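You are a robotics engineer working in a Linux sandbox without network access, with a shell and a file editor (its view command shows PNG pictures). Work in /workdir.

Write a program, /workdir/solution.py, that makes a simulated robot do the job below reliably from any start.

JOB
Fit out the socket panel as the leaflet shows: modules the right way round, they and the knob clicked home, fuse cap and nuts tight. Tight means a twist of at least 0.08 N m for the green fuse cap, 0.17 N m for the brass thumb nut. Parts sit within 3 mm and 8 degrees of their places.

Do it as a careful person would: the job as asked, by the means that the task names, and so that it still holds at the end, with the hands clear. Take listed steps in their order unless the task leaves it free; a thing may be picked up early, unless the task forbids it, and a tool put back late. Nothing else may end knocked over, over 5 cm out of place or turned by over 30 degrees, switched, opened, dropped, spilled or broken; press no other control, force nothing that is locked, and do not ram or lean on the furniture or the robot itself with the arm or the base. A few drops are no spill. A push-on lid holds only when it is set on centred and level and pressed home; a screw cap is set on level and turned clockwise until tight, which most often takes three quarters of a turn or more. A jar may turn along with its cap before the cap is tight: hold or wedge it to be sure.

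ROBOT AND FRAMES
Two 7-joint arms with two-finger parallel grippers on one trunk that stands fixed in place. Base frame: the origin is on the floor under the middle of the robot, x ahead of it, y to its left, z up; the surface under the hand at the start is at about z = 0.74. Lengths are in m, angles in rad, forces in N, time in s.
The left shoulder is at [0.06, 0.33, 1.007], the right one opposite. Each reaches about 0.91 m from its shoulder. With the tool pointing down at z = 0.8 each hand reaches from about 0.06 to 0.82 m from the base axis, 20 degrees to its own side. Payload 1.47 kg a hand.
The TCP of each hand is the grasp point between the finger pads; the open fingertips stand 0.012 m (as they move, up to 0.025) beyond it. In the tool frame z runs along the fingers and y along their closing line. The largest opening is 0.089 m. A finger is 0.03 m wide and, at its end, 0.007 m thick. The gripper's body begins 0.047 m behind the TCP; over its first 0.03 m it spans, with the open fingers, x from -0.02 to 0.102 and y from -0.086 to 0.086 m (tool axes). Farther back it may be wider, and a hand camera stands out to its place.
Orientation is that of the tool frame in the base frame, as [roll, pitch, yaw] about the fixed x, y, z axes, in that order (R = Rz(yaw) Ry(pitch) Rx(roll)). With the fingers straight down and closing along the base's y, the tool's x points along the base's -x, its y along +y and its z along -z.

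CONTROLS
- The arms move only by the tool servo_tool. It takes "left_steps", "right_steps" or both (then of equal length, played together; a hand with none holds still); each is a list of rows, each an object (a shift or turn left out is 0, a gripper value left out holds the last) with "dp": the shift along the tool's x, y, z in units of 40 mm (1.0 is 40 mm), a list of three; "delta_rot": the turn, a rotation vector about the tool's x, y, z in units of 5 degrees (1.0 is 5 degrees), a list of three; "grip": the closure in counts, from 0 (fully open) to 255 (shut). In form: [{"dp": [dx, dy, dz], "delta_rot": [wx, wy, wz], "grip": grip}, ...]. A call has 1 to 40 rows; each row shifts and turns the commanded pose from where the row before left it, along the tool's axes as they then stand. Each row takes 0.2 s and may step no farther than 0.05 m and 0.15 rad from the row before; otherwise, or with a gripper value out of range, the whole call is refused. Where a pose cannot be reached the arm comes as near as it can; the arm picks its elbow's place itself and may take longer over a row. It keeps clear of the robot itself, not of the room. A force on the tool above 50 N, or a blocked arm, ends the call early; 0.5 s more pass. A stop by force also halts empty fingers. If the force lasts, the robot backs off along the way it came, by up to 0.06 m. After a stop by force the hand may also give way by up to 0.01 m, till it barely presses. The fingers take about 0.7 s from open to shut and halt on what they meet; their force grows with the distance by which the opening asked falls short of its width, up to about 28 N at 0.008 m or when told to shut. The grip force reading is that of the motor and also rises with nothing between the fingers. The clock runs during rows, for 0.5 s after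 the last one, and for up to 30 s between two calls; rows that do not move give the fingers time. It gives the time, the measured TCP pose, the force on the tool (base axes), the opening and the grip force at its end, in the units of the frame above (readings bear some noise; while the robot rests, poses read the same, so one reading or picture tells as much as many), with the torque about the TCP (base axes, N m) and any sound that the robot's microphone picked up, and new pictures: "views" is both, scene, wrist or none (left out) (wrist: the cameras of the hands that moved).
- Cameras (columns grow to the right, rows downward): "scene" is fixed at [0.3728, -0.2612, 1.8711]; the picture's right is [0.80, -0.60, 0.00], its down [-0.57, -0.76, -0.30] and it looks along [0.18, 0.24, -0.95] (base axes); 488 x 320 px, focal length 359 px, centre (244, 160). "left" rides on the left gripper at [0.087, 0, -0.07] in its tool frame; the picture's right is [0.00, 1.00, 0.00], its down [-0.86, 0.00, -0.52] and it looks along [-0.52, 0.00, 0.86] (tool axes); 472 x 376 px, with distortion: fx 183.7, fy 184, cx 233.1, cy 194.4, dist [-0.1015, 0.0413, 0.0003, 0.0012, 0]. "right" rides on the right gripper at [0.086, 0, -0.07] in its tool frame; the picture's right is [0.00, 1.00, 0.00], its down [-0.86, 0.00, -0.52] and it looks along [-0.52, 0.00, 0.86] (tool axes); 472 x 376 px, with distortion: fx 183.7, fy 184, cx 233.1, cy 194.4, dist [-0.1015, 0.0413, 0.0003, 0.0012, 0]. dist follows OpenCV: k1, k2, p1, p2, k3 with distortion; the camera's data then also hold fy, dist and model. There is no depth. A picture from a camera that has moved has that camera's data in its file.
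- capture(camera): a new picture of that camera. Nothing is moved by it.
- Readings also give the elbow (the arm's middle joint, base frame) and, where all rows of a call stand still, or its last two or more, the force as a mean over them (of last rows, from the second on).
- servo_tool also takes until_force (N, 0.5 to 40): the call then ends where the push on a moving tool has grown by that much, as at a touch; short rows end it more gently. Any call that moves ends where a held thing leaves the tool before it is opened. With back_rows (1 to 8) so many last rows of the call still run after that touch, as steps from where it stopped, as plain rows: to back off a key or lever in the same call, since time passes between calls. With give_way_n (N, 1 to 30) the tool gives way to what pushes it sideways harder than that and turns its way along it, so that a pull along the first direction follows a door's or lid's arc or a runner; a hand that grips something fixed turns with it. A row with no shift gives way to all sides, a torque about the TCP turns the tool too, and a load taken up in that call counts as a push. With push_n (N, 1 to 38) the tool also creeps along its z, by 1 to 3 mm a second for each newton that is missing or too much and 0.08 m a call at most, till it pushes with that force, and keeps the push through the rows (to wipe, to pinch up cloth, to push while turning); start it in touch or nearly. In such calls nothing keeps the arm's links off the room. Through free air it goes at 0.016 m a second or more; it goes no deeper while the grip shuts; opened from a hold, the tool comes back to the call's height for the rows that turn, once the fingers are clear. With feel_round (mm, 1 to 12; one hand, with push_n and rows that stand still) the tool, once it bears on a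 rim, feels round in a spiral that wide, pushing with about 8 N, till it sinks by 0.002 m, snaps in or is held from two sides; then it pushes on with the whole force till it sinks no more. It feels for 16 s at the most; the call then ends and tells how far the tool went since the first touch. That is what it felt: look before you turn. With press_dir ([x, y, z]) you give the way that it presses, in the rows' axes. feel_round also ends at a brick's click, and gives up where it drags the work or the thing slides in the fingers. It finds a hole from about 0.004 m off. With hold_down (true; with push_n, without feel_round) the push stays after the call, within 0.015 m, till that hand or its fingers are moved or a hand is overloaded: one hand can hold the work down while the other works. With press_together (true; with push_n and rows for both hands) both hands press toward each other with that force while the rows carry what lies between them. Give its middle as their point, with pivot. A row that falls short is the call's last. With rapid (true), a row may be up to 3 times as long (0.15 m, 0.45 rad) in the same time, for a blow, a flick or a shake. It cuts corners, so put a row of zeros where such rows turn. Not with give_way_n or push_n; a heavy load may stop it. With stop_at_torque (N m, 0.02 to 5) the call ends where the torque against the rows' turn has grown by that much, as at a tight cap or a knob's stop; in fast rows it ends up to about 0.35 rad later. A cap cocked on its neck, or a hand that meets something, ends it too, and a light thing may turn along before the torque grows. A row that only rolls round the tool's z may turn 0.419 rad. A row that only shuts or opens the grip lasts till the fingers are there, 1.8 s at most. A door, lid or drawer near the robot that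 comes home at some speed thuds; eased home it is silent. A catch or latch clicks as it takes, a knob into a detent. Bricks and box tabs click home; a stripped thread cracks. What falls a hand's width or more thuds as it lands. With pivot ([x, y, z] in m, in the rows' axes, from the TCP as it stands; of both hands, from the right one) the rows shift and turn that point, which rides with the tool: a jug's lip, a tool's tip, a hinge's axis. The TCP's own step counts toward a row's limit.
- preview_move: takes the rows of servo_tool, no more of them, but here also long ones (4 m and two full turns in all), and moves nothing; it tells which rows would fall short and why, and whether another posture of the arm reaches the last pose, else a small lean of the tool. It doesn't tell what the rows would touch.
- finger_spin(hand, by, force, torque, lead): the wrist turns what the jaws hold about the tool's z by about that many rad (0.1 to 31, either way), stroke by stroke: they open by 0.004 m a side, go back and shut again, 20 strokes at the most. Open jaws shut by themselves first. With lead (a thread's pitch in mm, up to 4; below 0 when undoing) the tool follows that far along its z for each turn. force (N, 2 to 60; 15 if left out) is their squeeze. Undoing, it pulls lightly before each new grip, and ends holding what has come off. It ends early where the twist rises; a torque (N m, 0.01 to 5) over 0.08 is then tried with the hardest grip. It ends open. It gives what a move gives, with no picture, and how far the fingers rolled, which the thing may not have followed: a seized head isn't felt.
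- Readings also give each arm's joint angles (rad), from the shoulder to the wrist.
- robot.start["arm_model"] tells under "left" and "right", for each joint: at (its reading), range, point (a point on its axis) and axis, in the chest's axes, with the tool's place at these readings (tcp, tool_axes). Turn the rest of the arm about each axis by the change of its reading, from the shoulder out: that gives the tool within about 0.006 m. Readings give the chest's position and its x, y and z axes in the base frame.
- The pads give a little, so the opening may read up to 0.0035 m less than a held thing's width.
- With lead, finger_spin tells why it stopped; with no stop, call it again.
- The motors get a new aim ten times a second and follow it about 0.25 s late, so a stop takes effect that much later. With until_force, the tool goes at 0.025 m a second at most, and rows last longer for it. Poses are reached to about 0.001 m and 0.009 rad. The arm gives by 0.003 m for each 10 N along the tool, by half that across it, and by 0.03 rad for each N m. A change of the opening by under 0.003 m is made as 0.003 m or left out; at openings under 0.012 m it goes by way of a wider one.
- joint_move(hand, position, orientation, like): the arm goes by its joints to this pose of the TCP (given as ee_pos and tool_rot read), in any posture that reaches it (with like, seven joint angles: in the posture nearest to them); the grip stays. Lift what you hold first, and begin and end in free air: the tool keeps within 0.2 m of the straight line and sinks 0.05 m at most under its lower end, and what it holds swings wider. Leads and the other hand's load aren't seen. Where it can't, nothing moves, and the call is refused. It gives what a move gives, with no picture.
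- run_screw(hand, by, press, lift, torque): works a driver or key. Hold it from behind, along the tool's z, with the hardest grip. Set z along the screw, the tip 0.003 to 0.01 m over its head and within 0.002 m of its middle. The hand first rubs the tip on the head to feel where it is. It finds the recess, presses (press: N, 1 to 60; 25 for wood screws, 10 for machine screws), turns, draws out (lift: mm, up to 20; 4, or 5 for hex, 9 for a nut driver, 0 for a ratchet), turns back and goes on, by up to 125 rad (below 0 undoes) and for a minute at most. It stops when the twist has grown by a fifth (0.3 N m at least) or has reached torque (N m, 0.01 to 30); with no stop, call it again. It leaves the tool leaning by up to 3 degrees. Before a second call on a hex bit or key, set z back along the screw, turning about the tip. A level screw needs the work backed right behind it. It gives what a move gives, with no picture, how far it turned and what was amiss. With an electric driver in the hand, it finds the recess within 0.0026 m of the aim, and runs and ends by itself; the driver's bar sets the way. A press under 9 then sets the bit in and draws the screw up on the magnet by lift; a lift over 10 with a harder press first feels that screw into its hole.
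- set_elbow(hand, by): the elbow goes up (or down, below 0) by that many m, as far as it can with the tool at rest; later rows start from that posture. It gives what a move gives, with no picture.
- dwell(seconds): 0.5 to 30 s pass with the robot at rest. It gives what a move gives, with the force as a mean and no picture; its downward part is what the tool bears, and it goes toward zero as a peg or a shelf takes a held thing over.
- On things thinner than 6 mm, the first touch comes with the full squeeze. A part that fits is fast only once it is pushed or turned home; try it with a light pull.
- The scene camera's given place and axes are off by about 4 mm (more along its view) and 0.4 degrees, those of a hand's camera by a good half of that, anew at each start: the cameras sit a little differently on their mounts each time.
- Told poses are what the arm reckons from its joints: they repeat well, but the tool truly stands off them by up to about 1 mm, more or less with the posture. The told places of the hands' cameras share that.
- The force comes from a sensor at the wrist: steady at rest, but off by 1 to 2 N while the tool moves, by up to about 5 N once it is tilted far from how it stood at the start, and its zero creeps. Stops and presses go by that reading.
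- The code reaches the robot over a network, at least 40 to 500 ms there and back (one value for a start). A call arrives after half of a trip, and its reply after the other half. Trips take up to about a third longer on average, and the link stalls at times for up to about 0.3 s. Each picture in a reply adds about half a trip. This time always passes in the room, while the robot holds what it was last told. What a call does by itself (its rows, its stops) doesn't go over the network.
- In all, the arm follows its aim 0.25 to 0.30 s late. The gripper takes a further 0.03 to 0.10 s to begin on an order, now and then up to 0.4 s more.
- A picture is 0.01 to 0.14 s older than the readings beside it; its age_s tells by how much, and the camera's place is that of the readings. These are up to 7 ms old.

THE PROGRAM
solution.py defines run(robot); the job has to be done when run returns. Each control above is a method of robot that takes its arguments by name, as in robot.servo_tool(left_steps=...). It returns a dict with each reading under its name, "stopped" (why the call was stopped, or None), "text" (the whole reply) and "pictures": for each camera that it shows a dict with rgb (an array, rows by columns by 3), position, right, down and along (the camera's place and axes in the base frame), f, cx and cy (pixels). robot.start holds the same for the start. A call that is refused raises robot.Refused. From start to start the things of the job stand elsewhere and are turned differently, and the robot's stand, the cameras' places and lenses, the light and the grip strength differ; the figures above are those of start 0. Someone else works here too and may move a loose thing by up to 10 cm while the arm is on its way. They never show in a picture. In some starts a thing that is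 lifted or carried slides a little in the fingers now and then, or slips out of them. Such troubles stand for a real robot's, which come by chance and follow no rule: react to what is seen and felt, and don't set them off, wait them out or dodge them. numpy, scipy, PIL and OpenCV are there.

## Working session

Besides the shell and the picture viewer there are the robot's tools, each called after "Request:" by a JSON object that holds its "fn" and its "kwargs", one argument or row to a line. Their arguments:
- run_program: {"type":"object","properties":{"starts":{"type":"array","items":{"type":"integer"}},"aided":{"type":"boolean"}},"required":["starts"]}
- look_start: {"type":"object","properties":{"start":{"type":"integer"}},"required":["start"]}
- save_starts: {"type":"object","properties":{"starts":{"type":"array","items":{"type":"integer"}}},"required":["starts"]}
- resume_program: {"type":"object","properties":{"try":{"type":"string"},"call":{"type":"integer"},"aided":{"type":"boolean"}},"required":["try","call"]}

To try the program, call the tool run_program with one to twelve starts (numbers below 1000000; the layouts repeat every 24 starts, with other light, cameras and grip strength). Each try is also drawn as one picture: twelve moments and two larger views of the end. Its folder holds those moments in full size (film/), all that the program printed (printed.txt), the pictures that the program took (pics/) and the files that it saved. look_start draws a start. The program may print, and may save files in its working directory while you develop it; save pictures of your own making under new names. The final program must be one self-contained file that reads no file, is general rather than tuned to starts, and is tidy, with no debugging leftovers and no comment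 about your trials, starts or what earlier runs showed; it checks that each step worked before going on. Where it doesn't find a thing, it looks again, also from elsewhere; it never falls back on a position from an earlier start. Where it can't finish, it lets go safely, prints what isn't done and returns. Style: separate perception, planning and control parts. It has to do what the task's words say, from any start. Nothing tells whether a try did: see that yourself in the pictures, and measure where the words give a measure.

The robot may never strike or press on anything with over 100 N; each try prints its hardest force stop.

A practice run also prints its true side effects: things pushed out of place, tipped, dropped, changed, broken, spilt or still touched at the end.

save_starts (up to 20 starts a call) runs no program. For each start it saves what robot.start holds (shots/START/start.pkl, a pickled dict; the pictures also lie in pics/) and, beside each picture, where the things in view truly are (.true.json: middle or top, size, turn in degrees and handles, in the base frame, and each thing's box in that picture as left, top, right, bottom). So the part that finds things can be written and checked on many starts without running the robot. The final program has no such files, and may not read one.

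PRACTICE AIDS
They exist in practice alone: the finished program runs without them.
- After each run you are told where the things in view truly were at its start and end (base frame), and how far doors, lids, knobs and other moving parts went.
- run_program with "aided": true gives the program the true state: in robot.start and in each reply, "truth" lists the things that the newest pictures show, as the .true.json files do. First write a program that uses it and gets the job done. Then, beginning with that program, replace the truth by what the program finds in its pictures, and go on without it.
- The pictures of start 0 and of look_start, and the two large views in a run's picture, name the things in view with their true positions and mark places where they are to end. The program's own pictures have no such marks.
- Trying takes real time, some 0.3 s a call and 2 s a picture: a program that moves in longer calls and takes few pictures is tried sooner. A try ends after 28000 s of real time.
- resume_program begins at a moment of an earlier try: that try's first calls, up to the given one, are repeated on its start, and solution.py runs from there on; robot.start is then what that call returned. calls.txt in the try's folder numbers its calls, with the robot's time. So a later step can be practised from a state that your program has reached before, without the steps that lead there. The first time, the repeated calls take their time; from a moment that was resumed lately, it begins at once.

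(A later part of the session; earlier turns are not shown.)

```bash
cd /workdir && wc -l src/*.py && cat src/50_job.py
```

```text
   195 src/10_head.py
   140 src/15_things.py
    34 src/17_hand.py
   205 src/20_view.py
    91 src/25_panel.py
   309 src/27_parts.py
   125 src/29_bench.py
   391 src/30_plan.py
   166 src/40_control.py
   431 src/50_job.py
  2087 total


# ======================================================================================================
# The job
# ======================================================================================================

PARTS = {SOCKET: 3, CHARGER: 1, TIMER: 1, WHITE_SWITCH: 4, RED_SWITCH: 1, PILOT: 1, KNOB: 1, FUSE_STAND: 1,
         CAP: 1, NARROW_PLATE: 1, WIDE_PLATE: 1, NUT: 4}

# For the left hand, in the panel's frame: the TCP's place and height, the hand's twist and its lean.
SURVEY = [(-0.12, 0.10, 0.90, 110, 0), (0.02, 0.07, 0.90, 10, 0), (0.04, 0.18, 0.90, -110, 0),
          (0.24, 0.39, 0.90, 0, 30), (0.06, 0.34, 0.90, 0, 30), (-0.12, 0.32, 0.90, 0, 15)]


class GivenUp(Exception):
    """A step cannot be done."""


class Job:
    def __init__(self, robot):
        self.robot = robot
        self.arms = {side: Arm(robot, side) for side in SIDES}
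        self.wanted = dict(PARTS)
        self.bench = None
        self.done = []
        self.random = np.random.default_rng(0)
        self.held = None  # the part in a hand, with its grasp

    # ---- getting about

    def travel(self, arm, goal, room, opening=None, load=None):
        """Brings the arm to the goal, with the other one parked. load holds the points of a held part."""
        for other in self.arms.values():
            if other is not arm:
                self.park(other, room)
        self.route(arm, goal, room, opening, load)

    @staticmethod
    def route(arm, goal, room, opening=None, load=None):
        route = plan_route(arm.chain, arm.joints, arm.pose, goal, room, opening or arm.opening, load)
        if route is None:
            raise Mishap(f"there is no clear way for the {arm.side} arm")
        rise, swings = route
        if rise:
            arm.rise(rise)
        if opening and abs(opening - arm.opening) > 2 * MM:
            arm.set_opening(opening)
        for pose, joints in swings:
            arm.swing(pose, joints)
        if arm.aim.p[2] > goal.p[2]:
            arm.move(goal, rest=1)
        arm.trim(goal, 4 * MM, 3 * DEG, 1)

    def park(self, arm, room):
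        if not arm.parked:
            self.route(arm, Pose(hand_turn(0, 0), PARKING[arm.side]), room)
            arm.parked = True

    # ---- looking

    def look_round(self, arm):
        """Views of this arm's half of the bench and of the panel."""
        room, views = Room(self.bench), []
        mirror = 1 if arm.side == "left" else -1
        for far, left, z, twisted, lean in SURVEY:
            place = np.r_[self.bench.panel((far, mirror * left, 0))[:2], z]
            yaw = azimuth(arm.side, place) + mirror * twisted * DEG
            self.travel(arm, Pose(hand_turn(yaw, lean * DEG), place), room, FULL_OPENING)
            views.append(arm.look())
        return views

    def survey(self):
        """Finds the panel, calibrates the hand cameras on it, and finds the parts."""
        views = [View(self.robot.start["pictures"]["scene"])] + [arm.start_view for arm in self.arms.values()]
        for arm in self.arms.values():
            place = np.array([0.42, 0.8 * SHOULDERS[arm.side][1], 1.04])
            towards = azimuth(arm.side, place)
            arm.move(Pose(turn(wrap(towards - azimuth(arm.side, arm.aim.p)) * EZ) @ arm.aim.R, place))
            ready = Pose(hand_turn(towards, 0), place)
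            arm.swing(ready, arm.chain.posture(ready))
        panel = find_panel(views) or find_panel(views + [arm.look() for arm in self.arms.values()])
        if panel is None:
            raise GivenUp("the panel was not found")
        self.bench, views, panels = Bench(panel), [], []
        for arm in self.arms.values():
            own = self.look_round(arm)
            arm.mount, panel = calibrate(own, self.bench.panel)
            views += own
            panels.append(np.r_[panel.p, heading(panel.R[:, 0])])
        self.bench = Bench(level_pose(*np.mean(panels, axis=0)))
        self.bench.find_parts(self.wanted, views)
        self.bench.find_surroundings(views)

    def look_at(self, point, direction, distance, part=None):
        """A view of the point, or of the part there; no two of them are taken from quite the same direction."""
        room, direction = Room(self.bench), unit(unit(direction) + self.random.normal(0, 0.1, 3))
        side, pose = plan_look(point, direction, distance, self.arms["left"].camera, room, self.bench.heights(part))
        self.travel(self.arms[side], pose, room, FULL_OPENING)
        return self.arms[side].look()

    def look_closely(self, point, spread, distance):
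        """Three views of the point from all round, each about spread off the vertical."""
        return [self.look_at(point, EZ + spread * side, distance) for side in circle(2000, 0, count=3)]

    def find_in(self, kind, views):
        """Looks for parts of the kind on the bench and then on other things; tells whether one was found."""
        if self.bench.find_parts({kind: self.wanted[kind]}, views):
            return True
        places = [] if kind in PLATES else self.bench.perches(kind, views)[:3]
        return any(self.bench.find_perched(kind, place, self.look_closely(place, 0.55, 0.19)) for place in places)

    def search(self, kind, near):
        """Looks for parts of the kind: first around the point near, then all over the bench."""
        if near is None or not self.find_in(kind, self.look_closely(np.r_[near[:2], TABLE_Z], 0.35, 0.27)):
            self.find_in(kind, [view for arm in self.arms.values() for view in self.look_round(arm)])

    def lose(self, part):
        """Forgets a part that is not where it was thought to be, and looks for it."""
        self.bench.loose.remove(part)
        self.search(part.kind, part.centre)

    def inspect(self, part):
        """Looks at the part from one side after another until its way round is known."""
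        for _ in range(8):
            if part.sure:
                return
            face = part.pose.R[:, 2]
            if part.kind.marks and face[2] < -0.5:
                break
            if part.kind.round and abs(face[2]) > 0.5:
                direction = EZ + 0.7 * unit(SHOULDERS["left"] - part.centre)
            else:
                direction = EZ if part.kind is PILOT else 1.2 * EZ + face
            if not find_again(part, self.bench.view_of(part, self.look_at(part.centre, direction, 0.16, part))):
                self.lose(part)
                raise Mishap(f"the {part.kind.name} is not where it was")
            orient(part)

    # ---- taking and putting down

    def confirm(self, part, view):
        """Checks in a view from close by that the part still lies where and as it was planned."""
        before, view = part.pose, self.bench.view_of(part, view)
        if not find_again(part, view):
            self.lose(part)
            raise Mishap(f"the {part.kind.name} is not where it was")
        if np.linalg.norm(part.pose.p - before.p) > 7 * MM:
            part.views, part.sure = [view], part.kind in PLATES
            raise Mishap(f"the {part.kind.name} has been moved")
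        if part.kind.marks and part.upright and face_evidence(part.kind, part.pose, [view]) < 0:
            part.views = [view]
            orient(part)
            if np.linalg.norm(turn_vector(before.R.T @ part.pose.R)) > 30 * DEG:
                raise Mishap(f"the {part.kind.name} lies another way round")

    def pick(self, part, grasp, room):
        """Takes the part and lifts it. The fuse is taken from its stand, which stays."""
        arm = self.arms[grasp.side]
        self.travel(arm, (part.pose * grasp.hold).shifted(HOVER * EZ), room, grasp.opening)
        stand = None if part in self.bench.loose else self.bench.of_kind(FUSE_STAND)[0]
        if not part.perched:
            self.confirm(stand or part, arm.look())
        if stand:
            part.pose.p = stand.pose(FUSE_IN_STAND.p)
        goal = part.pose * grasp.hold
        above = goal.shifted((part.corners[:, 2].max() + 6 * MM - goal(finger_points(grasp.opening))[:, 2].min()) * EZ)
        arm.move(above, rest=1)
        arm.trim(above)
        thin = np.ptp(part.corners[:, 2]) < 7 * MM  # then the fingertips have to stand on the bench
        if arm.feel_down(goal.shifted(-2 * MM * thin * EZ), 5, 2 * MM if thin else 4 * MM):
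            if arm.pose.p[2] - goal.p[2] > (6 if part.perched else 3) * MM:
                raise Mishap(f"the fingers met something on their way to the {part.kind.name}")
            if not thin:
                arm.rise(MM)
        arm.set_opening(0)
        if abs(arm.opening - grasp.width) > (0.5 * grasp.width if grasp.askew else 4 * MM):
            arm.set_opening(max(grasp.opening, arm.opening + 4 * MM))
            raise Mishap(f"the fingers did not close on the {part.kind.name} as planned")
        stood_off = goal.R.T @ (arm.pose.p - goal.p) * (1, 0, 1)  # the pads centre the part between them
        grasp.hold, grasp.width = grasp.hold * Pose(p=stood_off), arm.opening
        if part.perched and arm.feel_down(arm.aim.shifted(0.02 * EZ), 7):
            arm.set_opening(grasp.opening)
            raise Mishap(f"what was taken for the {part.kind.name} does not come away")
        self.held = part, grasp
        if stand:
            self.bench.loose.remove(stand)
            self.bench.fixtures.append((FUSE_STAND.body, stand.pose))
            self.bench.loose.append(part)
            self.wanted[FUSE] = self.wanted.pop(FUSE_STAND)
        arm.rise(0.03)

    def carry(self, part, grasp, end, height, room):
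        """Brings the held part to this height over its end pose and looks how it is held; gives the view."""
        arm = self.arms[grasp.side]
        load = grasp.hold.inverse()(part.kind.skin)
        self.travel(arm, end.shifted(height * EZ) * grasp.hold, room, load=load)
        if arm.opening < 0.5 * grasp.width:
            raise Mishap(f"the {part.kind.name} has slipped out")
        view = arm.look()
        part.pose = find_held(part.kind, arm.pose * grasp.hold.inverse(), view)
        grasp.hold = part.pose.inverse() * arm.pose
        return view

    def let_go(self, grasp, gap):
        arm = self.arms[grasp.side]
        arm.set_opening(grasp.width + 2 * gap)
        self.held = None
        arm.rise()

    def set_down(self, part, grasp, end, room):
        """Puts the held part on the bench."""
        arm = self.arms[grasp.side]
        self.carry(part, grasp, end, 0.03, room)
        goal, floor = end * grasp.hold, end(part.kind.body.corners)[:, 2].min()
        if arm.feel_down(goal.shifted(8 * MM * EZ), 5) and arm.pose.p[2] - goal.p[2] > 12 * MM:
            raise Mishap(f"something lies where the {part.kind.name} was to be put down")
        if not arm.stopped:
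            arm.feel_down(goal.shifted(-6 * MM * EZ), 3, 2 * MM)
        part.pose = resting(part.kind, end.R, (arm.pose * grasp.hold.inverse())(part.kind.body.centre), floor)
        part.views, part.sure = [], part.sure and not grasp.askew
        self.let_go(grasp, 6 * MM)
        if grasp.askew:
            self.lose(part)

    # ---- fitting

    def offer(self, part, grasp, seat, end, room):
        """Lowers the held part onto its seat until it bears; gives the tool's pose for the part fully home."""
        arm, entry = self.arms[grasp.side], (seat.rim - seat.foot) * MM
        in_panel = self.bench.panel.inverse() * end
        view = self.carry(part, grasp, end, entry + 0.016, room)
        view = view.behind([(part.kind.shape, part.pose)])
        panel = self.bench.locate_panel(view, seat.pose.p, 0.3 if part.kind in PLATES else 0.11)
        home = panel * in_panel * grasp.hold
        above = home.shifted((entry + 4 * MM) * EZ)
        arm.move(above, step=0.01, rest=1)
        if part.kind in PLATES:
            arm.trim(above, 0.4 * MM, 0.15 * DEG, 4)
        else:
            arm.trim(above)
        arm.heard = ""
        arm.feel_down(home.shifted(-4 * MM * EZ), 4, 2 * MM)
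        return home

    def insert(self, part, grasp, seat, end, room):
        """Brings the held part into the mouth of its seat; gives the pose that the part has when it is home."""
        arm = self.arms[grasp.side]
        for _ in range(3):
            home = self.offer(part, grasp, seat, end, room)
            if arm.pose.p[2] - home.p[2] > seat.entered * MM or seat.kind is NUT:
                arm.feel_in(10, 4)
            if arm.pose.p[2] - home.p[2] < seat.entered * MM:
                return home * grasp.hold.inverse()
            arm.rise(0.02)
        raise Mishap(f"{seat} did not go in")

    def feel_seated(self, part, seat):
        """Checks with the shut fingertips that the part is down in its seat, and presses one home that clicks."""
        room = Room(self.bench)
        side, pose = plan_touch(part.pose(part.kind.shape.high * EZ), room)
        arm = self.arms[side]
        self.travel(arm, pose.shifted(0.03 * EZ), room, MM)
        touched = arm.feel_down(pose.shifted(-8 * MM * EZ), 3, 3 * MM)
        if touched and seat.fastening == "click":
            arm.press(38, 2.6)
            arm.ease_off()
        proud = arm.pose.p[2] - pose.p[2]
        arm.rise()
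        if not touched:
            self.lose(part)
            raise Mishap(f"{seat} is not in its place")
        if proud > 2 * MM:
            part.pose = part.pose.shifted(proud * EZ)
            raise Mishap(f"{seat} is not fully down")

    def stroke(self, part, grasp, seat, turned, angle, step, torque):
        """Turns a part on its thread by half a turn; gives how far it went and whether the twist has risen to torque.

        The stroke begins and ends with the fingers across the panel, where they have room to open.
        """
        arm, lead = self.arms[grasp.side], seat.pitch * MM / (2 * np.pi)
        height = part.kind.grip_height * MM + fingertip(grasp.width) + max(2 * np.pi * seat.turns - turned, 0) * lead
        start = Pose(hand_turn(heading(self.bench.panel.R[:, 0]) + angle / 2, 0), part.pose.p + height * EZ)
        if not arm.reach_round(start, grasp.width + 6.5 * MM, 9 * MM):
            return 0.0, False
        rolled, risen = arm.wring(angle, angle * lead, step, torque)
        if arm.opening < 0.5 * grasp.width:
            raise Mishap(f"{seat} is gone")
        return rolled, risen

    def screw_home(self, part, grasp, seat):
        """Turns the held part down until it twice stands its torque; if that comes too soon or never, takes it off."""
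        arm, full = self.arms[grasp.side], 2 * np.pi * seat.turns
        turned, stood = 0.0, 0
        for _ in range(2 * seat.turns + 8):
            step = 0.4 if turned < full - 4 else 0.12
            margin = 1.5 if turned < full + 4 else 1.2  # weak fingers slip before they reach the first
            rolled, risen = self.stroke(part, grasp, seat, turned, np.pi, step, margin * seat.torque)
            turned, stood = turned + rolled, stood + 1 if risen else 0
            if stood == 2:
                break
        if stood == 2 and turned > 0.85 * full:
            return self.let_go(grasp, 3 * MM)
        for left in np.arange(min(turned, full), -2 * np.pi, -np.pi):
            self.stroke(part, grasp, seat, left, -np.pi, 0.4, 1.0)
        if arm.go(arm.aim.shifted(0.012 * EZ), step=3 * MM, until_force=6):
            raise Mishap(f"{seat} did not screw down")
        self.let_go(grasp, 3 * MM)
        raise GivenUp(f"{seat} is stuck on its thread")

    def fit(self, part, grasp, seat, end, room):
        """Brings the held part home in its seat and lets go of it."""
        arm = self.arms[grasp.side]
        part.pose = self.insert(part, grasp, seat, end, room)
        if seat.fastening == "thread":
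            return self.screw_home(part, grasp, seat)
        if seat.fastening == "click":
            for _ in range(2):
                if "snap" not in arm.heard:
                    arm.press(38, 2.6)
            arm.ease_off()
        self.let_go(grasp, 3.5 * MM)
        if part.kind not in PLATES and "snap" not in arm.heard:
            self.feel_seated(part, seat)

    def next_part(self, seat):
        """The loose part for the seat; the fuse is given as it stands in its stand."""
        kind = FUSE_STAND if seat.kind is FUSE and FUSE_STAND in self.wanted else seat.kind
        if not self.bench.of_kind(kind):
            self.search(kind, None)
        if not self.bench.of_kind(kind):
            raise Mishap(f"the {seat.kind.name} was not found")
        in_front = np.array([self.bench.panel.p[0] - 0.16, 0, TABLE_Z])
        part = min(self.bench.of_kind(kind), key=lambda p: np.linalg.norm(p.centre - in_front) - p.perched)
        return Part(FUSE, part.pose * FUSE_IN_STAND, sure=True) if kind is FUSE_STAND else part

    def recover(self, failed):
        """Lifts the hands clear; puts down a part that is still held, and looks for one that has fallen."""
        for arm in self.arms.values():
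            if not arm.parked:
                arm.aim = arm.pose
                arm.rise(0.03)
        for part in [part for part in self.bench.loose if part.perched and not self.held]:
            self.lose(part)
        if self.held:
            part, grasp = self.held
            arm, room = self.arms[grasp.side], Room(self.bench, part, failed)
            part.pose = arm.pose * grasp.hold.inverse()
            if arm.opening < 0.5 * grasp.width:
                self.held = None
                self.lose(part)
                return
            lean = np.arcsin(np.clip(arm.pose.R[2, 0], -1, 1))
            places = plan_setting_down(part.kind, grasp, lean, room, 12)
            if not places:
                raise GivenUp(f"there is no place to put down the {part.kind.name}")
            grasp.askew = True
            failed.append(places[0][1] * grasp.hold)
            self.set_down(part, grasp, places[0][1], room)
            failed.pop()

    def advance(self, seat, failed):
        """Makes the next move with a part for the seat; tells whether the part is now fitted.

        The pose that the hand is on its way to is kept in failed until it has done its work there.
        """
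        part = self.next_part(seat)
        self.inspect(part)
        room = Room(self.bench, part if part in self.bench.loose else self.bench.of_kind(FUSE_STAND)[0], failed)
        move = plan_move(part, seat, room)
        if move is None:
            raise GivenUp(f"the {part.kind.name} is out of reach")
        failed.append(part.pose * move.grasp.hold)
        self.pick(part, move.grasp, room)
        failed[-1] = move.end * move.grasp.hold
        if move.seats:
            self.fit(part, move.grasp, seat, move.end, room)
            self.bench.loose.remove(part)
        else:
            self.set_down(part, move.grasp, move.end, room)
        failed.pop()
        return move.seats

    def fill(self, seat):
        """Does one step of the leaflet."""
        troubled, failed = False, []
        for _ in range(16):
            try:
                if troubled:
                    self.recover(failed)
                troubled = False
                if self.advance(seat, failed):
                    self.bench.fitted.append((seat.kind, seat.pose))
                    self.wanted[seat.kind] -= 1
                    self.done.append(seat)
                    return
            except Mishap as mishap:
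                print(f"Trying again: {mishap}.")
                troubled = True
        raise GivenUp(f"{seat} could not be fitted")

    def release(self):
        """Lowers a part that is still held until it bears, and lets go of it."""
        if self.held:
            grasp = self.held[1]
            arm = self.arms[grasp.side]
            arm.aim = arm.pose
            arm.feel_down(arm.pose.shifted((TABLE_Z - arm.pose.p[2]) * EZ), 3)
            self.let_go(grasp, 6 * MM)

    def finish(self):
        """Leaves both hands empty and clear of the work."""
        steps = [self.release] + [lambda arm=arm: self.park(arm, Room(self.bench)) for arm in self.arms.values()]
        for step in steps if self.bench else ():
            try:
                step()
            except Mishap as mishap:
                print(f"While clearing away: {mishap}.")


def run(robot):
    job = Job(robot)
    try:
        job.survey()
        for seat in LEAFLET:
            job.fill(seat)
    except (GivenUp, Mishap) as reason:
        print(f"Stopping: {reason}.")
    job.finish()
    left = [seat.kind.name for seat in LEAFLET if seat not in job.done]
    print("Not fitted: " + ", ".join(left) + "." if left else "The panel is fitted out.")
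```

```bash
cd /workdir && cat src/29_bench.py
```

```text
# The free part of the bench top, in the panel's frame: a wall bounds it on the right.
BENCH_LOW, BENCH_HIGH = np.array([-0.32, -0.595]), np.array([0.48, 0.6])
MAP = Grid(2 * MM, (0.1, -0.85), (1.15, 0.95))


class Bench:
    """What is known of the bench: the panel with what is fitted to it, the loose parts, and the rest."""

    def __init__(self, panel):
        self.panel = panel
        self.fitted, self.loose, self.fixtures = [], [], []
        self.rack = None
        far, left, _ = np.moveaxis(panel.inverse()(MAP.at_height(TABLE_Z)), -1, 0)
        self.on_bench = far > BENCH_LOW[0]
        self.leaflet_area = (far > 0.27) & (np.abs(left) < 0.31)
        self.walls = np.where(left < BENCH_LOW[1], 2.0, TABLE_Z)
        self._set_clutter(TABLE_Z + 0.06 + 0.05 * (left > 0.45))

    def _set_clutter(self, heights):
        """The leaflet leans back, so behind its foot the clutter rises as a ramp."""
        behind = np.logical_or.accumulate(self.leaflet_area & (heights > TABLE_Z + MM), axis=0)
        ramp = TABLE_Z + 0.01 + 2.7 * MAP.cell * behind.cumsum(axis=0)
        self.clutter = np.where(behind, ramp, np.where(self.on_bench, heights, TABLE_Z)).astype(np.float32)

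    def assembly(self):
        """The shapes of the panel and of what is fitted to it, with their poses in the panel's frame."""
        return [(PANEL, Pose()), (PANEL_FITTINGS, Pose())] + [(kind.shape, pose) for kind, pose in self.fitted]

    def shapes(self, without=None):
        return ([(shape, self.panel * pose) for shape, pose in self.assembly()] + self.fixtures
                + [(part.kind.shape, part.pose) for part in self.loose if part is not without])

    def heights(self, without=None):
        """The height of all known things over each cell of the map."""
        heights = self.walls.astype(np.float32)
        tops = [pose(solid.corners) for shape, pose in self.shapes(without) for solid in shape.solids]
        for corners in sorted(tops, key=lambda c: c[:, 2].max()):
            cv2.fillConvexPoly(heights, MAP.outline(corners), float(corners[:, 2].max()), shift=4)
        return heights

    def view_of(self, part, view):
        """The view, knowing of the things that stand between its camera and the part."""
        around = part.centre + (part.pose(part.kind.skin) - part.centre) * (1.6, 1.6, 1)
        return view.behind([(shape, pose) for shape, pose in self.shapes(part) if shape is not RACK and any(
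            solid.hides(pose.inverse()(around), pose.inverse()(view.eye)).any() for solid in shape.solids)])

    def of_kind(self, kind):
        return [part for part in self.loose if part.kind is kind]

    def _grid(self, cell):
        """A grid over the free part of the bench, and the heights of the known things on it."""
        grid = Grid(cell, self.panel.p[:2] + BENCH_LOW, self.panel.p[:2] + BENCH_HIGH)
        return grid, self.heights()[MAP.index(grid.xy)]

    def _is_new(self, part):
        known = [other.centre for other in self.loose if other.kind not in PLATES or part.kind in PLATES]
        known += [(self.panel * pose)(kind.body.centre) for kind, pose in self.fitted if kind is part.kind]
        return all(np.linalg.norm(part.centre - centre) > 18 * MM for centre in known)

    def find_parts(self, wanted, views, within=lambda place: True):
        """Adds what the views show of the wanted parts, which map each kind to its number; tells whether any."""
        (grid, heights), found, known = self._grid(2.5 * MM), [], len(self.loose)
        for kind, count in wanted.items():
            if kind in PLATES:
                found.append(find_plate(kind, views, (TABLE_Z + RACK.high[2], TABLE_Z)))
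            elif kind is FUSE:
                fine = self._grid(1.5 * MM)[0]
                bare = (self.clutter[MAP.index(fine.xy)] < TABLE_Z + MM) & within(fine.xy)
                found.append(find_lying_fuse(views, fine, self.shapes(), bare))
            else:
                places = [place for place in sightings(kind, views, grid, TABLE_Z)
                          if heights[grid.index(place)] < place[2] and self._may_hold_part(place) and within(place[:2])]
                found += [examine(kind, place, views, TABLE_Z) for place in places[:14 + 5 * count]]
        for part in sorted((part for part in found if part), key=lambda part: -part.match):
            if part.match > FAIR_MATCH and self._is_new(part) and len(self.of_kind(part.kind)) < wanted[part.kind]:
                if not part.sure:
                    orient(part)
                if part.match > GOOD_MATCH or (part.sure and part.kind.marks):
                    self.loose.append(part)
        return len(self.loose) > known

    def _may_hold_part(self, place):
        far, left, _ = self.panel.inverse()(place)
        return far < 0.3 or abs(left) > 0.2

    def perches(self, kind, views, near):
        """Parts of the kind as they seem to lie on or beside the known things about the point near, best first."""
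        grid, heights = self._grid(2 * MM)
        beside = ndimage.maximum_filter(heights, round(0.05 / grid.cell))
        tiles = (np.indices(grid.shape) % 6 == 0).all(axis=0) & (beside > TABLE_Z + MM) & (beside < 1)
        floors = heights, ndimage.maximum_filter(heights, round(kind.size.min() / grid.cell))
        places = np.unique(np.vstack([np.dstack([grid.xy, floor])[tiles] for floor in floors]), axis=0)
        masks = {view: cv2.GaussianBlur(np.float32(likeness(kind, view.colours())), (0, 0), 2) for view in views}
        shares = blend(places + 0.7 * kind.size.min() * EZ, views, lambda view, pixels: sample(masks[view], pixels))
        ranks = np.minimum(shares, 0.3) - 1.5 * np.linalg.norm((places - near)[:, :2], axis=1)
        places = [places[k] for k in np.argsort(-ranks) if shares[k] > 0.08][:60]
        found = [examine(kind, place + 0.5 * kind.size.min() * EZ, views, place[2]) for place in places]
        best = []
        for part in sorted((part for part in found if part), key=lambda part: -part.match):
            if self._is_new(part) and all(np.linalg.norm(part.centre - other.centre) > 0.025 for other in best):
                best.append(part)
        return best

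    def find_perched(self, guess, views):
        """Adds the part that close views show perched about where the guess is; tells whether they do."""
        part = examine_perched(guess.kind, guess.centre, [self.view_of(guess, view) for view in views])
        if part.match > 0.28 and self._is_new(part):
            self.loose.append(part)
        return part in self.loose

    def find_surroundings(self, views):
        """Places the rack under the narrow plate and maps whatever else stands on the bench."""
        for plate in self.of_kind(NARROW_PLATE):
            self.rack = level_pose(*plate.pose.p[:2], TABLE_Z, heading(plate.pose.R[:, 0]))
            self.fixtures.append((RACK, self.rack))
        coarse = Grid(4 * MM, MAP.low, MAP.xy[-1, -1] + MM)
        heights = ndimage.grey_opening(clutter_heights(views, self.shapes(), coarse), size=3)
        self._set_clutter(heights[coarse.index(MAP.xy)])

    def locate_panel(self, view, near, radius):
        """The panel's pose as one close view shows it around a point, which is given in the panel's frame."""
        shape = Shape.joined(self.assembly()[:1] + self.assembly()[2:], near, radius)
        return fit_pose(shape, self.panel, [view], level_spread(1.5 * MM, 0.3 * DEG))
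```

```bash
cd /workdir && cat src/27_parts.py
```

```text
GOOD_MATCH, FAIR_MATCH = 0.32, 0.22


def colour_traits(colours):
    logs = np.log(np.asarray(colours) + 0.03)
    return np.stack([logs[..., 0] - logs[..., 1], logs[..., 2] - logs[..., 1], logs.mean(axis=-1)], axis=-1)


def likeness(kind, colours):
    """How much the colours, from 0 to 1, are those of the kind."""
    own = colour_traits(kind.colour)
    off = colour_traits(colours) - own
    tint = np.linalg.norm(off[..., :2], axis=-1) / (0.06 + 0.25 * np.linalg.norm(own[:2]))
    shade = np.minimum(off[..., 2], 0) / 0.13 if kind.colour == WHITE else off[..., 2] / 0.35
    return np.exp(-0.5 * (tint ** 2 + shade ** 2))


def likeness_at(kind, view, pixels):
    return likeness(kind, sample(view.colours(evened=kind.colour == WHITE), pixels))


def best_views(point, views, count=3):
    """The views that show the point largest."""
    showing = [view for view in views if view.inside(view.project(point), 12)
               and view.shows(point[None], view.project(point[None]))[0]]
    return sorted(showing, key=lambda view: view.pixel_size(point))[:count]


def blend(points, views, measure):
    """The mean of measure(view, pixels) at the points, over the views that show them; close views count most."""
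    total, weights = 0.0, 0.02
    for view in views:
        pixels = view.project(points)
        weight = (sample(view.open_area(), pixels) > 0.99) * (MM / view.pixel_size(points)) ** 2
        total, weights = total + weight * measure(view, pixels), weights + weight
    return total / weights


def sightings(kind, views, grid, floor):
    """The places on the grid, best first, where a patch of the kind's colour and size lies over the floor."""
    points = grid.at_height(floor + 0.7 * kind.size[2])
    shares = blend(points, views, lambda view, pixels: likeness_at(kind, view, pixels))
    patches = ndimage.white_tophat(shares, size=round(0.07 / grid.cell))
    patches = ndimage.gaussian_filter(patches, kind.size[:2].mean() / 4 / grid.cell)
    peaks = (patches == ndimage.maximum_filter(patches, size=round(0.022 / grid.cell))) & (patches > 0.1)
    return points[peaks][np.argsort(-patches[peaks])]


def resting(kind, R, centre, floor):
    """The pose of a part that is turned by R and rests on the floor, with its middle over centre."""
    p = centre - R @ kind.body.centre
    return Pose(R, (p[0], p[1], floor - (kind.body.corners @ R[2]).min()))


def rests(kind):
    """The turns that give the kind's plain body all its different looks on a level top."""
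    steps = np.arange(0, 180, 10) * DEG
    square = abs(kind.size[0] - kind.size[1]) < MM
    standing = [turn(yaw * EZ) for yaw in (steps[:1] if kind.round else steps[:9] if square else steps)]
    if kind is FUSE_STAND:
        return standing
    return standing + [turn(yaw * EZ) @ turn(np.pi / 2 * EX) for yaw in steps]


def ways_round(kind):
    """The turns about its middle that leave the kind's plain body much the same."""
    if kind in (NUT, FUSE, FUSE_STAND):
        return [np.eye(3)]
    if kind.round:
        return [np.eye(3), turn(np.pi * EX)]
    return [Q for Q in Rotation.create_group("O").as_matrix().round()
            if np.abs(np.abs(Q) @ kind.size - kind.size).max() < 3 * MM]


def colour_match(kind, pose, views):
    """How much, from 0 to 1, the part's upper side has the kind's colour."""
    points = pose(kind.body.centre + (kind.body.points - kind.body.centre) * 0.75)
    points = points[points[:, 2] >= np.percentile(points[:, 2], 70) - 0.1 * MM]
    values = []
    for view in views:
        pixels = view.project(points)
        values.append(likeness_at(kind, view, pixels[view.shows(points, pixels)]))
    values = np.concatenate(values + [[]])
    return float(values.sum() / (len(values) + 1))


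def face_evidence(kind, pose, views):
    """Above 0 where the views show the marks on the part's face, below 0 where they show it without them."""
    xy = np.mgrid[-20:21, -20:21].reshape(2, -1).T
    xy = xy[(np.abs(xy) <= kind.size[:2] / MM / 2 - 2.5).all(axis=1)]
    pattern = sum(shade * np.clip(0.5 + (size / 2 - np.linalg.norm(xy - (x, y), axis=1)) / 2.5, 0, 1)
                  for x, y, size, shade in kind.marks)
    points = pose(np.c_[xy, np.full(len(xy), kind.face)] * MM)
    middle, evidence = points.mean(axis=0), 0.0
    channel = 0 if kind is RED_SWITCH else 1  # a dark dot on red shows in the red channel alone
    for view in views:
        facing = unit(view.eye - middle) @ pose.R[:, 2]
        pixels = view.project(points)
        shown = view.shows(points, pixels)
        if facing > 0.3 and shown.mean() > 0.8:
            wanted, seen = pattern[shown], sample(view.colours(), pixels[shown])[:, channel]
            agreement = np.cov(wanted, seen)[0, 1] / wanted.std() / np.hypot(seen.std(), 0.025)
            evidence += (agreement - 0.35) * min(1.0, facing * (1.3 * MM / view.pixel_size(middle)) ** 2)
    return evidence


def bore_evidence(kind, pose, views):
    """Above 0 where the views show a dark bore in the part's foot or a plain top, below 0 for the reverse."""
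    evidence = 0.0
    for z, outward in ((0, -1), (kind.size[2] / MM, 1)):
        rings = pose([circle(size, z) for size in (0.4 * kind.bore, (kind.bore + kind.size[0] / MM) / 2)])
        middle = rings[0].mean(axis=0)
        for view in views:
            facing, pixels = outward * unit(view.eye - middle) @ pose.R[:, 2], view.project(rings)
            if facing > 0.45 and view.shows(rings[0], pixels[0]).all():
                inner, outer = np.median(sample(view.colours(), pixels).mean(axis=2), axis=1)
                plain = min(inner / np.clip(outer, 0.02, 1.2 * np.mean(kind.colour)), 1.0)
                evidence += outward * (plain - 0.62) * min(1.0, facing * (1.3 * MM / view.pixel_size(middle)) ** 2)
    return evidence


def outline_misfit(kind, pose, view):
    """By how many pixels one end of a coloured part is blunter or sharper than its shape would show."""
    drawn = view.project(pose(kind.shape.corners))
    spans = [np.arange(low - 3, high + 3, 0.25) for low, high in zip(drawn.min(axis=0), drawn.max(axis=0))]
    pixels = np.dstack(np.meshgrid(*spans))
    seen = pixels[ndimage.binary_opening(likeness_at(kind, view, pixels) > 0.2, iterations=2)]
    if len(seen) == 0:
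        return 0.0
    ways = circle(2000, 0, count=32)[:, :2].T
    gaps = np.fft.rfft((seen @ ways).max(axis=0) - (drawn @ ways).max(axis=0)) / 16
    return float(np.linalg.norm(gaps[3:8:2]))


def settle(kind, pose, views, shape=None):
    shape = shape or kind.shape
    return fit_pose(shape, pose, views, level_spread(2 * MM, 5 * DEG), (2.5, 1.5, 1.2))


def orient(part):
    """Decides from the part's views which way round it is; face down only once all other faces look blank."""
    kind, floor = part.kind, part.pose(part.kind.body.corners)[:, 2].min()
    views = best_views(part.centre, part.views, 8)
    options = []
    for Q in ways_round(kind):
        pose = settle(kind, resting(kind, part.pose.R @ Q, part.centre, floor), views[:3])
        if kind.marks:
            evidence = -0.25 if pose.R[2, 2] < -0.5 else face_evidence(kind, pose, views) + 0.02 * pose.R[2, 2]
        elif kind.bore:
            evidence = bore_evidence(kind, pose, views)
        else:
            evidence = -sum(outline_misfit(kind, pose, view) * (0.8 * MM / view.pixel_size(part.centre)) ** 2
                            for view in views[:3]) / 3
        options.append((evidence, pose))
    options.sort(key=lambda option: -option[0])
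    part.pose = options[0][1]
    lead = options[0][0] - options[1][0] if len(options) > 1 else np.inf
    part.sure = lead > 0.2 and (options[0][0] > 0.2 or not kind.marks)


def part_match(kind, pose, views):
    return edge_match(kind.body, pose, views) * np.sqrt(colour_match(kind, pose, views))


def examine(kind, place, views, floor):
    """The part of this kind that best explains what the views show at the place."""
    near = best_views(place, views)
    if not near:
        return None
    tries = [slide_search(kind.body, resting(kind, R, place, floor), near, 9 * MM, 1.5 * MM) for R in rests(kind)]
    tries.sort(key=lambda t: -t[0])
    poses = [settle(kind, pose, near, kind.body) for _, pose in tries[:4]]
    matches = [part_match(kind, pose, near) for pose in poses]
    return Part(kind, poses[int(np.argmax(matches))], max(matches), views=list(views))


def fit_any_way(shape, starts, views, radius, ways, count):
    """Poses for a shape that may lie tilted: the starts that slide into place best, each fitted freely."""
    tries = sorted((slide_search(shape, start, views, radius, ways=ways) for start in starts), key=lambda t: -t[0])
    spread = np.repeat([4 * MM, 20 * DEG], 3)
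    return [fit_pose(shape, pose, views, spread, (5, 4, 3, 3, 2, 2, 1.5)) for _, pose in tries[:count]]


def examine_perched(kind, place, views):
    """The part of this kind that best explains the views, with its middle near the place and turned any way."""
    turns = rests(kind) + list(Rotation.random(40 if kind.round else 160, random_state=0).as_matrix())
    starts = [Pose(R, place - R @ kind.body.centre) for R in turns]
    poses = fit_any_way(kind.body, starts, views, 12 * MM, (EX, EY, EZ), 16)
    matches = [part_match(kind, pose, views) for pose in poses]
    return Part(kind, poses[int(np.argmax(matches))], max(matches), True, perched=True)


def find_plate(kind, views, floors):
    """The plate of this kind, lying on one of the floors or else perched, or None."""
    rough = find_slab(views, lambda c: likeness(kind, c), kind.shape, kind.windows, floors[0] + kind.size[2])
    near = best_views(rough.p + floors[0] * EZ, views, 5)
    roughs = [rough * level_pose(0, 0, 0, yaw) for yaw in (0, np.pi)]
    poses = [settle_slab(kind.shape, pose.shifted(floor * EZ), near) for floor in floors for pose in roughs]
    found = [Part(kind, pose, edge_match(kind.shape, pose, near), True) for pose in poses]
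    if max(plate.match for plate in found) < 0.6:
        starts = [pose * Pose(turn(np.array([pitch, roll, 0]) * DEG), (0, 0, TABLE_Z + z * MM)) for pose in roughs
                  for z in (10, 22, 34, 46) for pitch in (-5, 0, 5) for roll in (-25, 0, 25)]
        found += [Part(kind, pose, edge_match(kind.shape, pose, near) - 0.08, True, perched=True)
                  for pose in fit_any_way(kind.shape, starts, near, 24 * MM, (EX, EY), 10)]
    plate = max(found, key=lambda plate: plate.match)
    return plate if plate.match > 0.33 else None


def find_lying_fuse(views, grid, known, bare):
    """What looks most like the fuse on a bare cell of the grid: a cream middle between bluish ends."""
    def warmth(view, pixels):
        traits = colour_traits(view.colours()) * ~view.covered_by(known, 2)[..., None]
        return sample(np.clip(traits[..., 0] - traits[..., 1], -0.15, 0.15), pixels)

    tint, found = np.float32(blend(grid.at_height(TABLE_Z + 4 * MM), views, warmth)), []
    reach = round(0.022 / grid.cell)
    offsets = np.dstack(np.mgrid[-reach:reach + 1, -reach:reach + 1]) * grid.cell / MM
    for yaw in np.arange(0, 180, 3) * DEG:
        along, across = np.moveaxis(offsets @ turn(yaw * EZ)[:2, :2], -1, 0)
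        window = (np.abs(along) < 20) & (np.abs(across) < 9)
        rod = np.interp(np.abs(along), (8, 10, 15, 17), (1, -0.7, -0.7, 0)) * np.interp(np.abs(across), (1.5, 4), (1, 0))
        mean, square = (cv2.filter2D(image, -1, window / window.sum()) for image in (tint, tint ** 2))
        pattern = window * (rod - rod[window].mean()) / rod[window].std() / window.sum()
        match = cv2.filter2D(tint, -1, pattern) / np.sqrt(np.maximum(square - mean ** 2, 0) + 0.02 ** 2)
        for end in (np.maximum(-rod, 0) * (along * way > 0) for way in (-1, 1)):
            match -= np.clip(0.12 + 3 * cv2.filter2D(tint, -1, end / end.sum()), 0, 1)
        at = np.unravel_index((bare * match).argmax(), grid.shape)
        pose = resting(FUSE, turn(yaw * EZ) @ turn(np.pi / 2 * EY), np.r_[grid.xy[at], 0], TABLE_Z)
        found.append(Part(FUSE, pose, match[at] - 0.1, True))
    return max(found, key=lambda part: part.match)


def find_again(part, view):
    """Fits the part anew, near where it was; tells whether the view shows it there."""
    kind, views = part.kind, [view]
    shape = kind.shape if part.sure else kind.body

    def merit(pose):
        marks = face_evidence(kind, pose, views) if kind.marks and part.sure else 0
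        moved = np.linalg.norm(pose(shape.centre) - part.pose(shape.centre))
        return edge_match(shape, pose, views) + 0.3 * marks - 5 * moved + (colour_match(kind, pose, views) > 0.08)

    if kind in PLATES:
        pose = settle_slab(kind.shape, part.pose, views)
        there = edge_match(kind.shape, pose, views) > 0.4
    elif kind is FUSE and not part.upright:
        grid = Grid(0.7 * MM, part.centre[:2] - 0.035, part.centre[:2] + 0.035)
        found = find_lying_fuse(views, grid, (), np.linalg.norm(grid.xy - part.centre[:2], axis=2) < 0.012)
        there = found.match > FAIR_MATCH
        pose = max((found.pose, found.pose.turned(turn(np.pi * EZ), found.centre)),
                   key=lambda pose: pose.R[:, 2] @ part.pose.R[:, 2])
    else:
        turns = (0,) if kind.round and part.upright else (-12, -6, 0, 6, 12)
        starts = [slide_search(shape, part.pose.turned(turn(yaw * DEG * EZ), part.centre), views, 20 * MM, 1.2 * MM)[1]
                  for yaw in turns]
        pose = max((settle(kind, start, views, shape) for start in starts + [part.pose]), key=merit)
        edges = max(edge_match(kind.body, pose, views), edge_match(shape, pose, views))
        there = edges > 0.35 and colour_match(kind, pose, views) > 0.08
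        if kind.round and part.upright:
            pose = Pose(part.pose.R, pose.p)
    if there:
        part.pose = pose
        part.views.append(view)
    return there


def find_held(kind, expected, view):
    """The pose of a held part, which may have slid down between the pads; a plate may also have turned there."""
    if kind is FUSE:  # its metal ends hardly show between the fingers
        return expected
    axes, middle = view.tool.R, expected(kind.body.centre)
    shifts, turns = ((2, 0.4, 0.5), (0.4, 2, 0.4)) if kind in PLATES else ((2, 0.3, 0.01), (0.01, 0.01, 0.01))
    spread = np.r_[np.multiply(shifts, MM), np.multiply(turns, DEG)]
    tries = [(slid, *slide_search(kind.shape, expected.shifted(-slid * EZ), [view], 3 * MM, MM, axes[:, :1].T))
             for slid in np.arange(0, 13, 3) * MM]
    pose = fit_pose(kind.shape, max(tries, key=lambda t: t[1] - 8 * t[0])[2], [view], spread, axes=axes)
    if kind not in PLATES:  # one view does not tell a slide from a shift toward the camera, and a slide is likelier
        sight, moved = unit(middle - view.eye), pose(kind.body.centre) - middle
        slid, along = np.linalg.lstsq(np.c_[-EZ, sight], moved, rcond=None)[0]
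        pose = pose.shifted(-along * sight) if slid > 1.5 * MM else pose
    return pose


def clutter_heights(views, known, grid):
    """How high things reach that are neither the bench top nor among the known shapes."""
    masks = []
    for view in views:
        traits = colour_traits(cv2.GaussianBlur(view.colours(), (0, 0), 1))
        edges = np.sqrt((view.slope_u ** 2 + view.slope_v ** 2).mean(axis=2)) > 5 * view.noise
        mask = np.uint8((np.linalg.norm(traits[..., :2], axis=2) > 0.13) | (traits[..., 2] < -0.8) | edges)
        mask[view.covered_by(known, 3)] = 0
        masks.append(cv2.morphologyEx(mask, cv2.MORPH_CLOSE, np.ones((13, 13), np.uint8)).astype(np.float32))
    heights, step = np.full(grid.shape, TABLE_Z), 12 * MM
    solid = np.ones(grid.shape, bool)
    for level in range(16):
        points = grid.at_height(TABLE_Z + (level + 0.5) * step)[solid]
        seen, covered = np.zeros(len(points)), np.zeros(len(points))
        for view, mask in zip(views, masks):
            pixels = view.project(points)
            shown = (sample(view.open_area(), pixels) > 0.99) * (MM / view.pixel_size(points)) ** 2
            seen += shown
            covered += shown * sample(mask, pixels)
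        solid[solid] = (covered >= 0.75 * seen) & ((seen > 0) | (level > 0))
        heights[solid] += step
        if not solid.any():
            break
    return np.where(solid, 1.05, heights)
```

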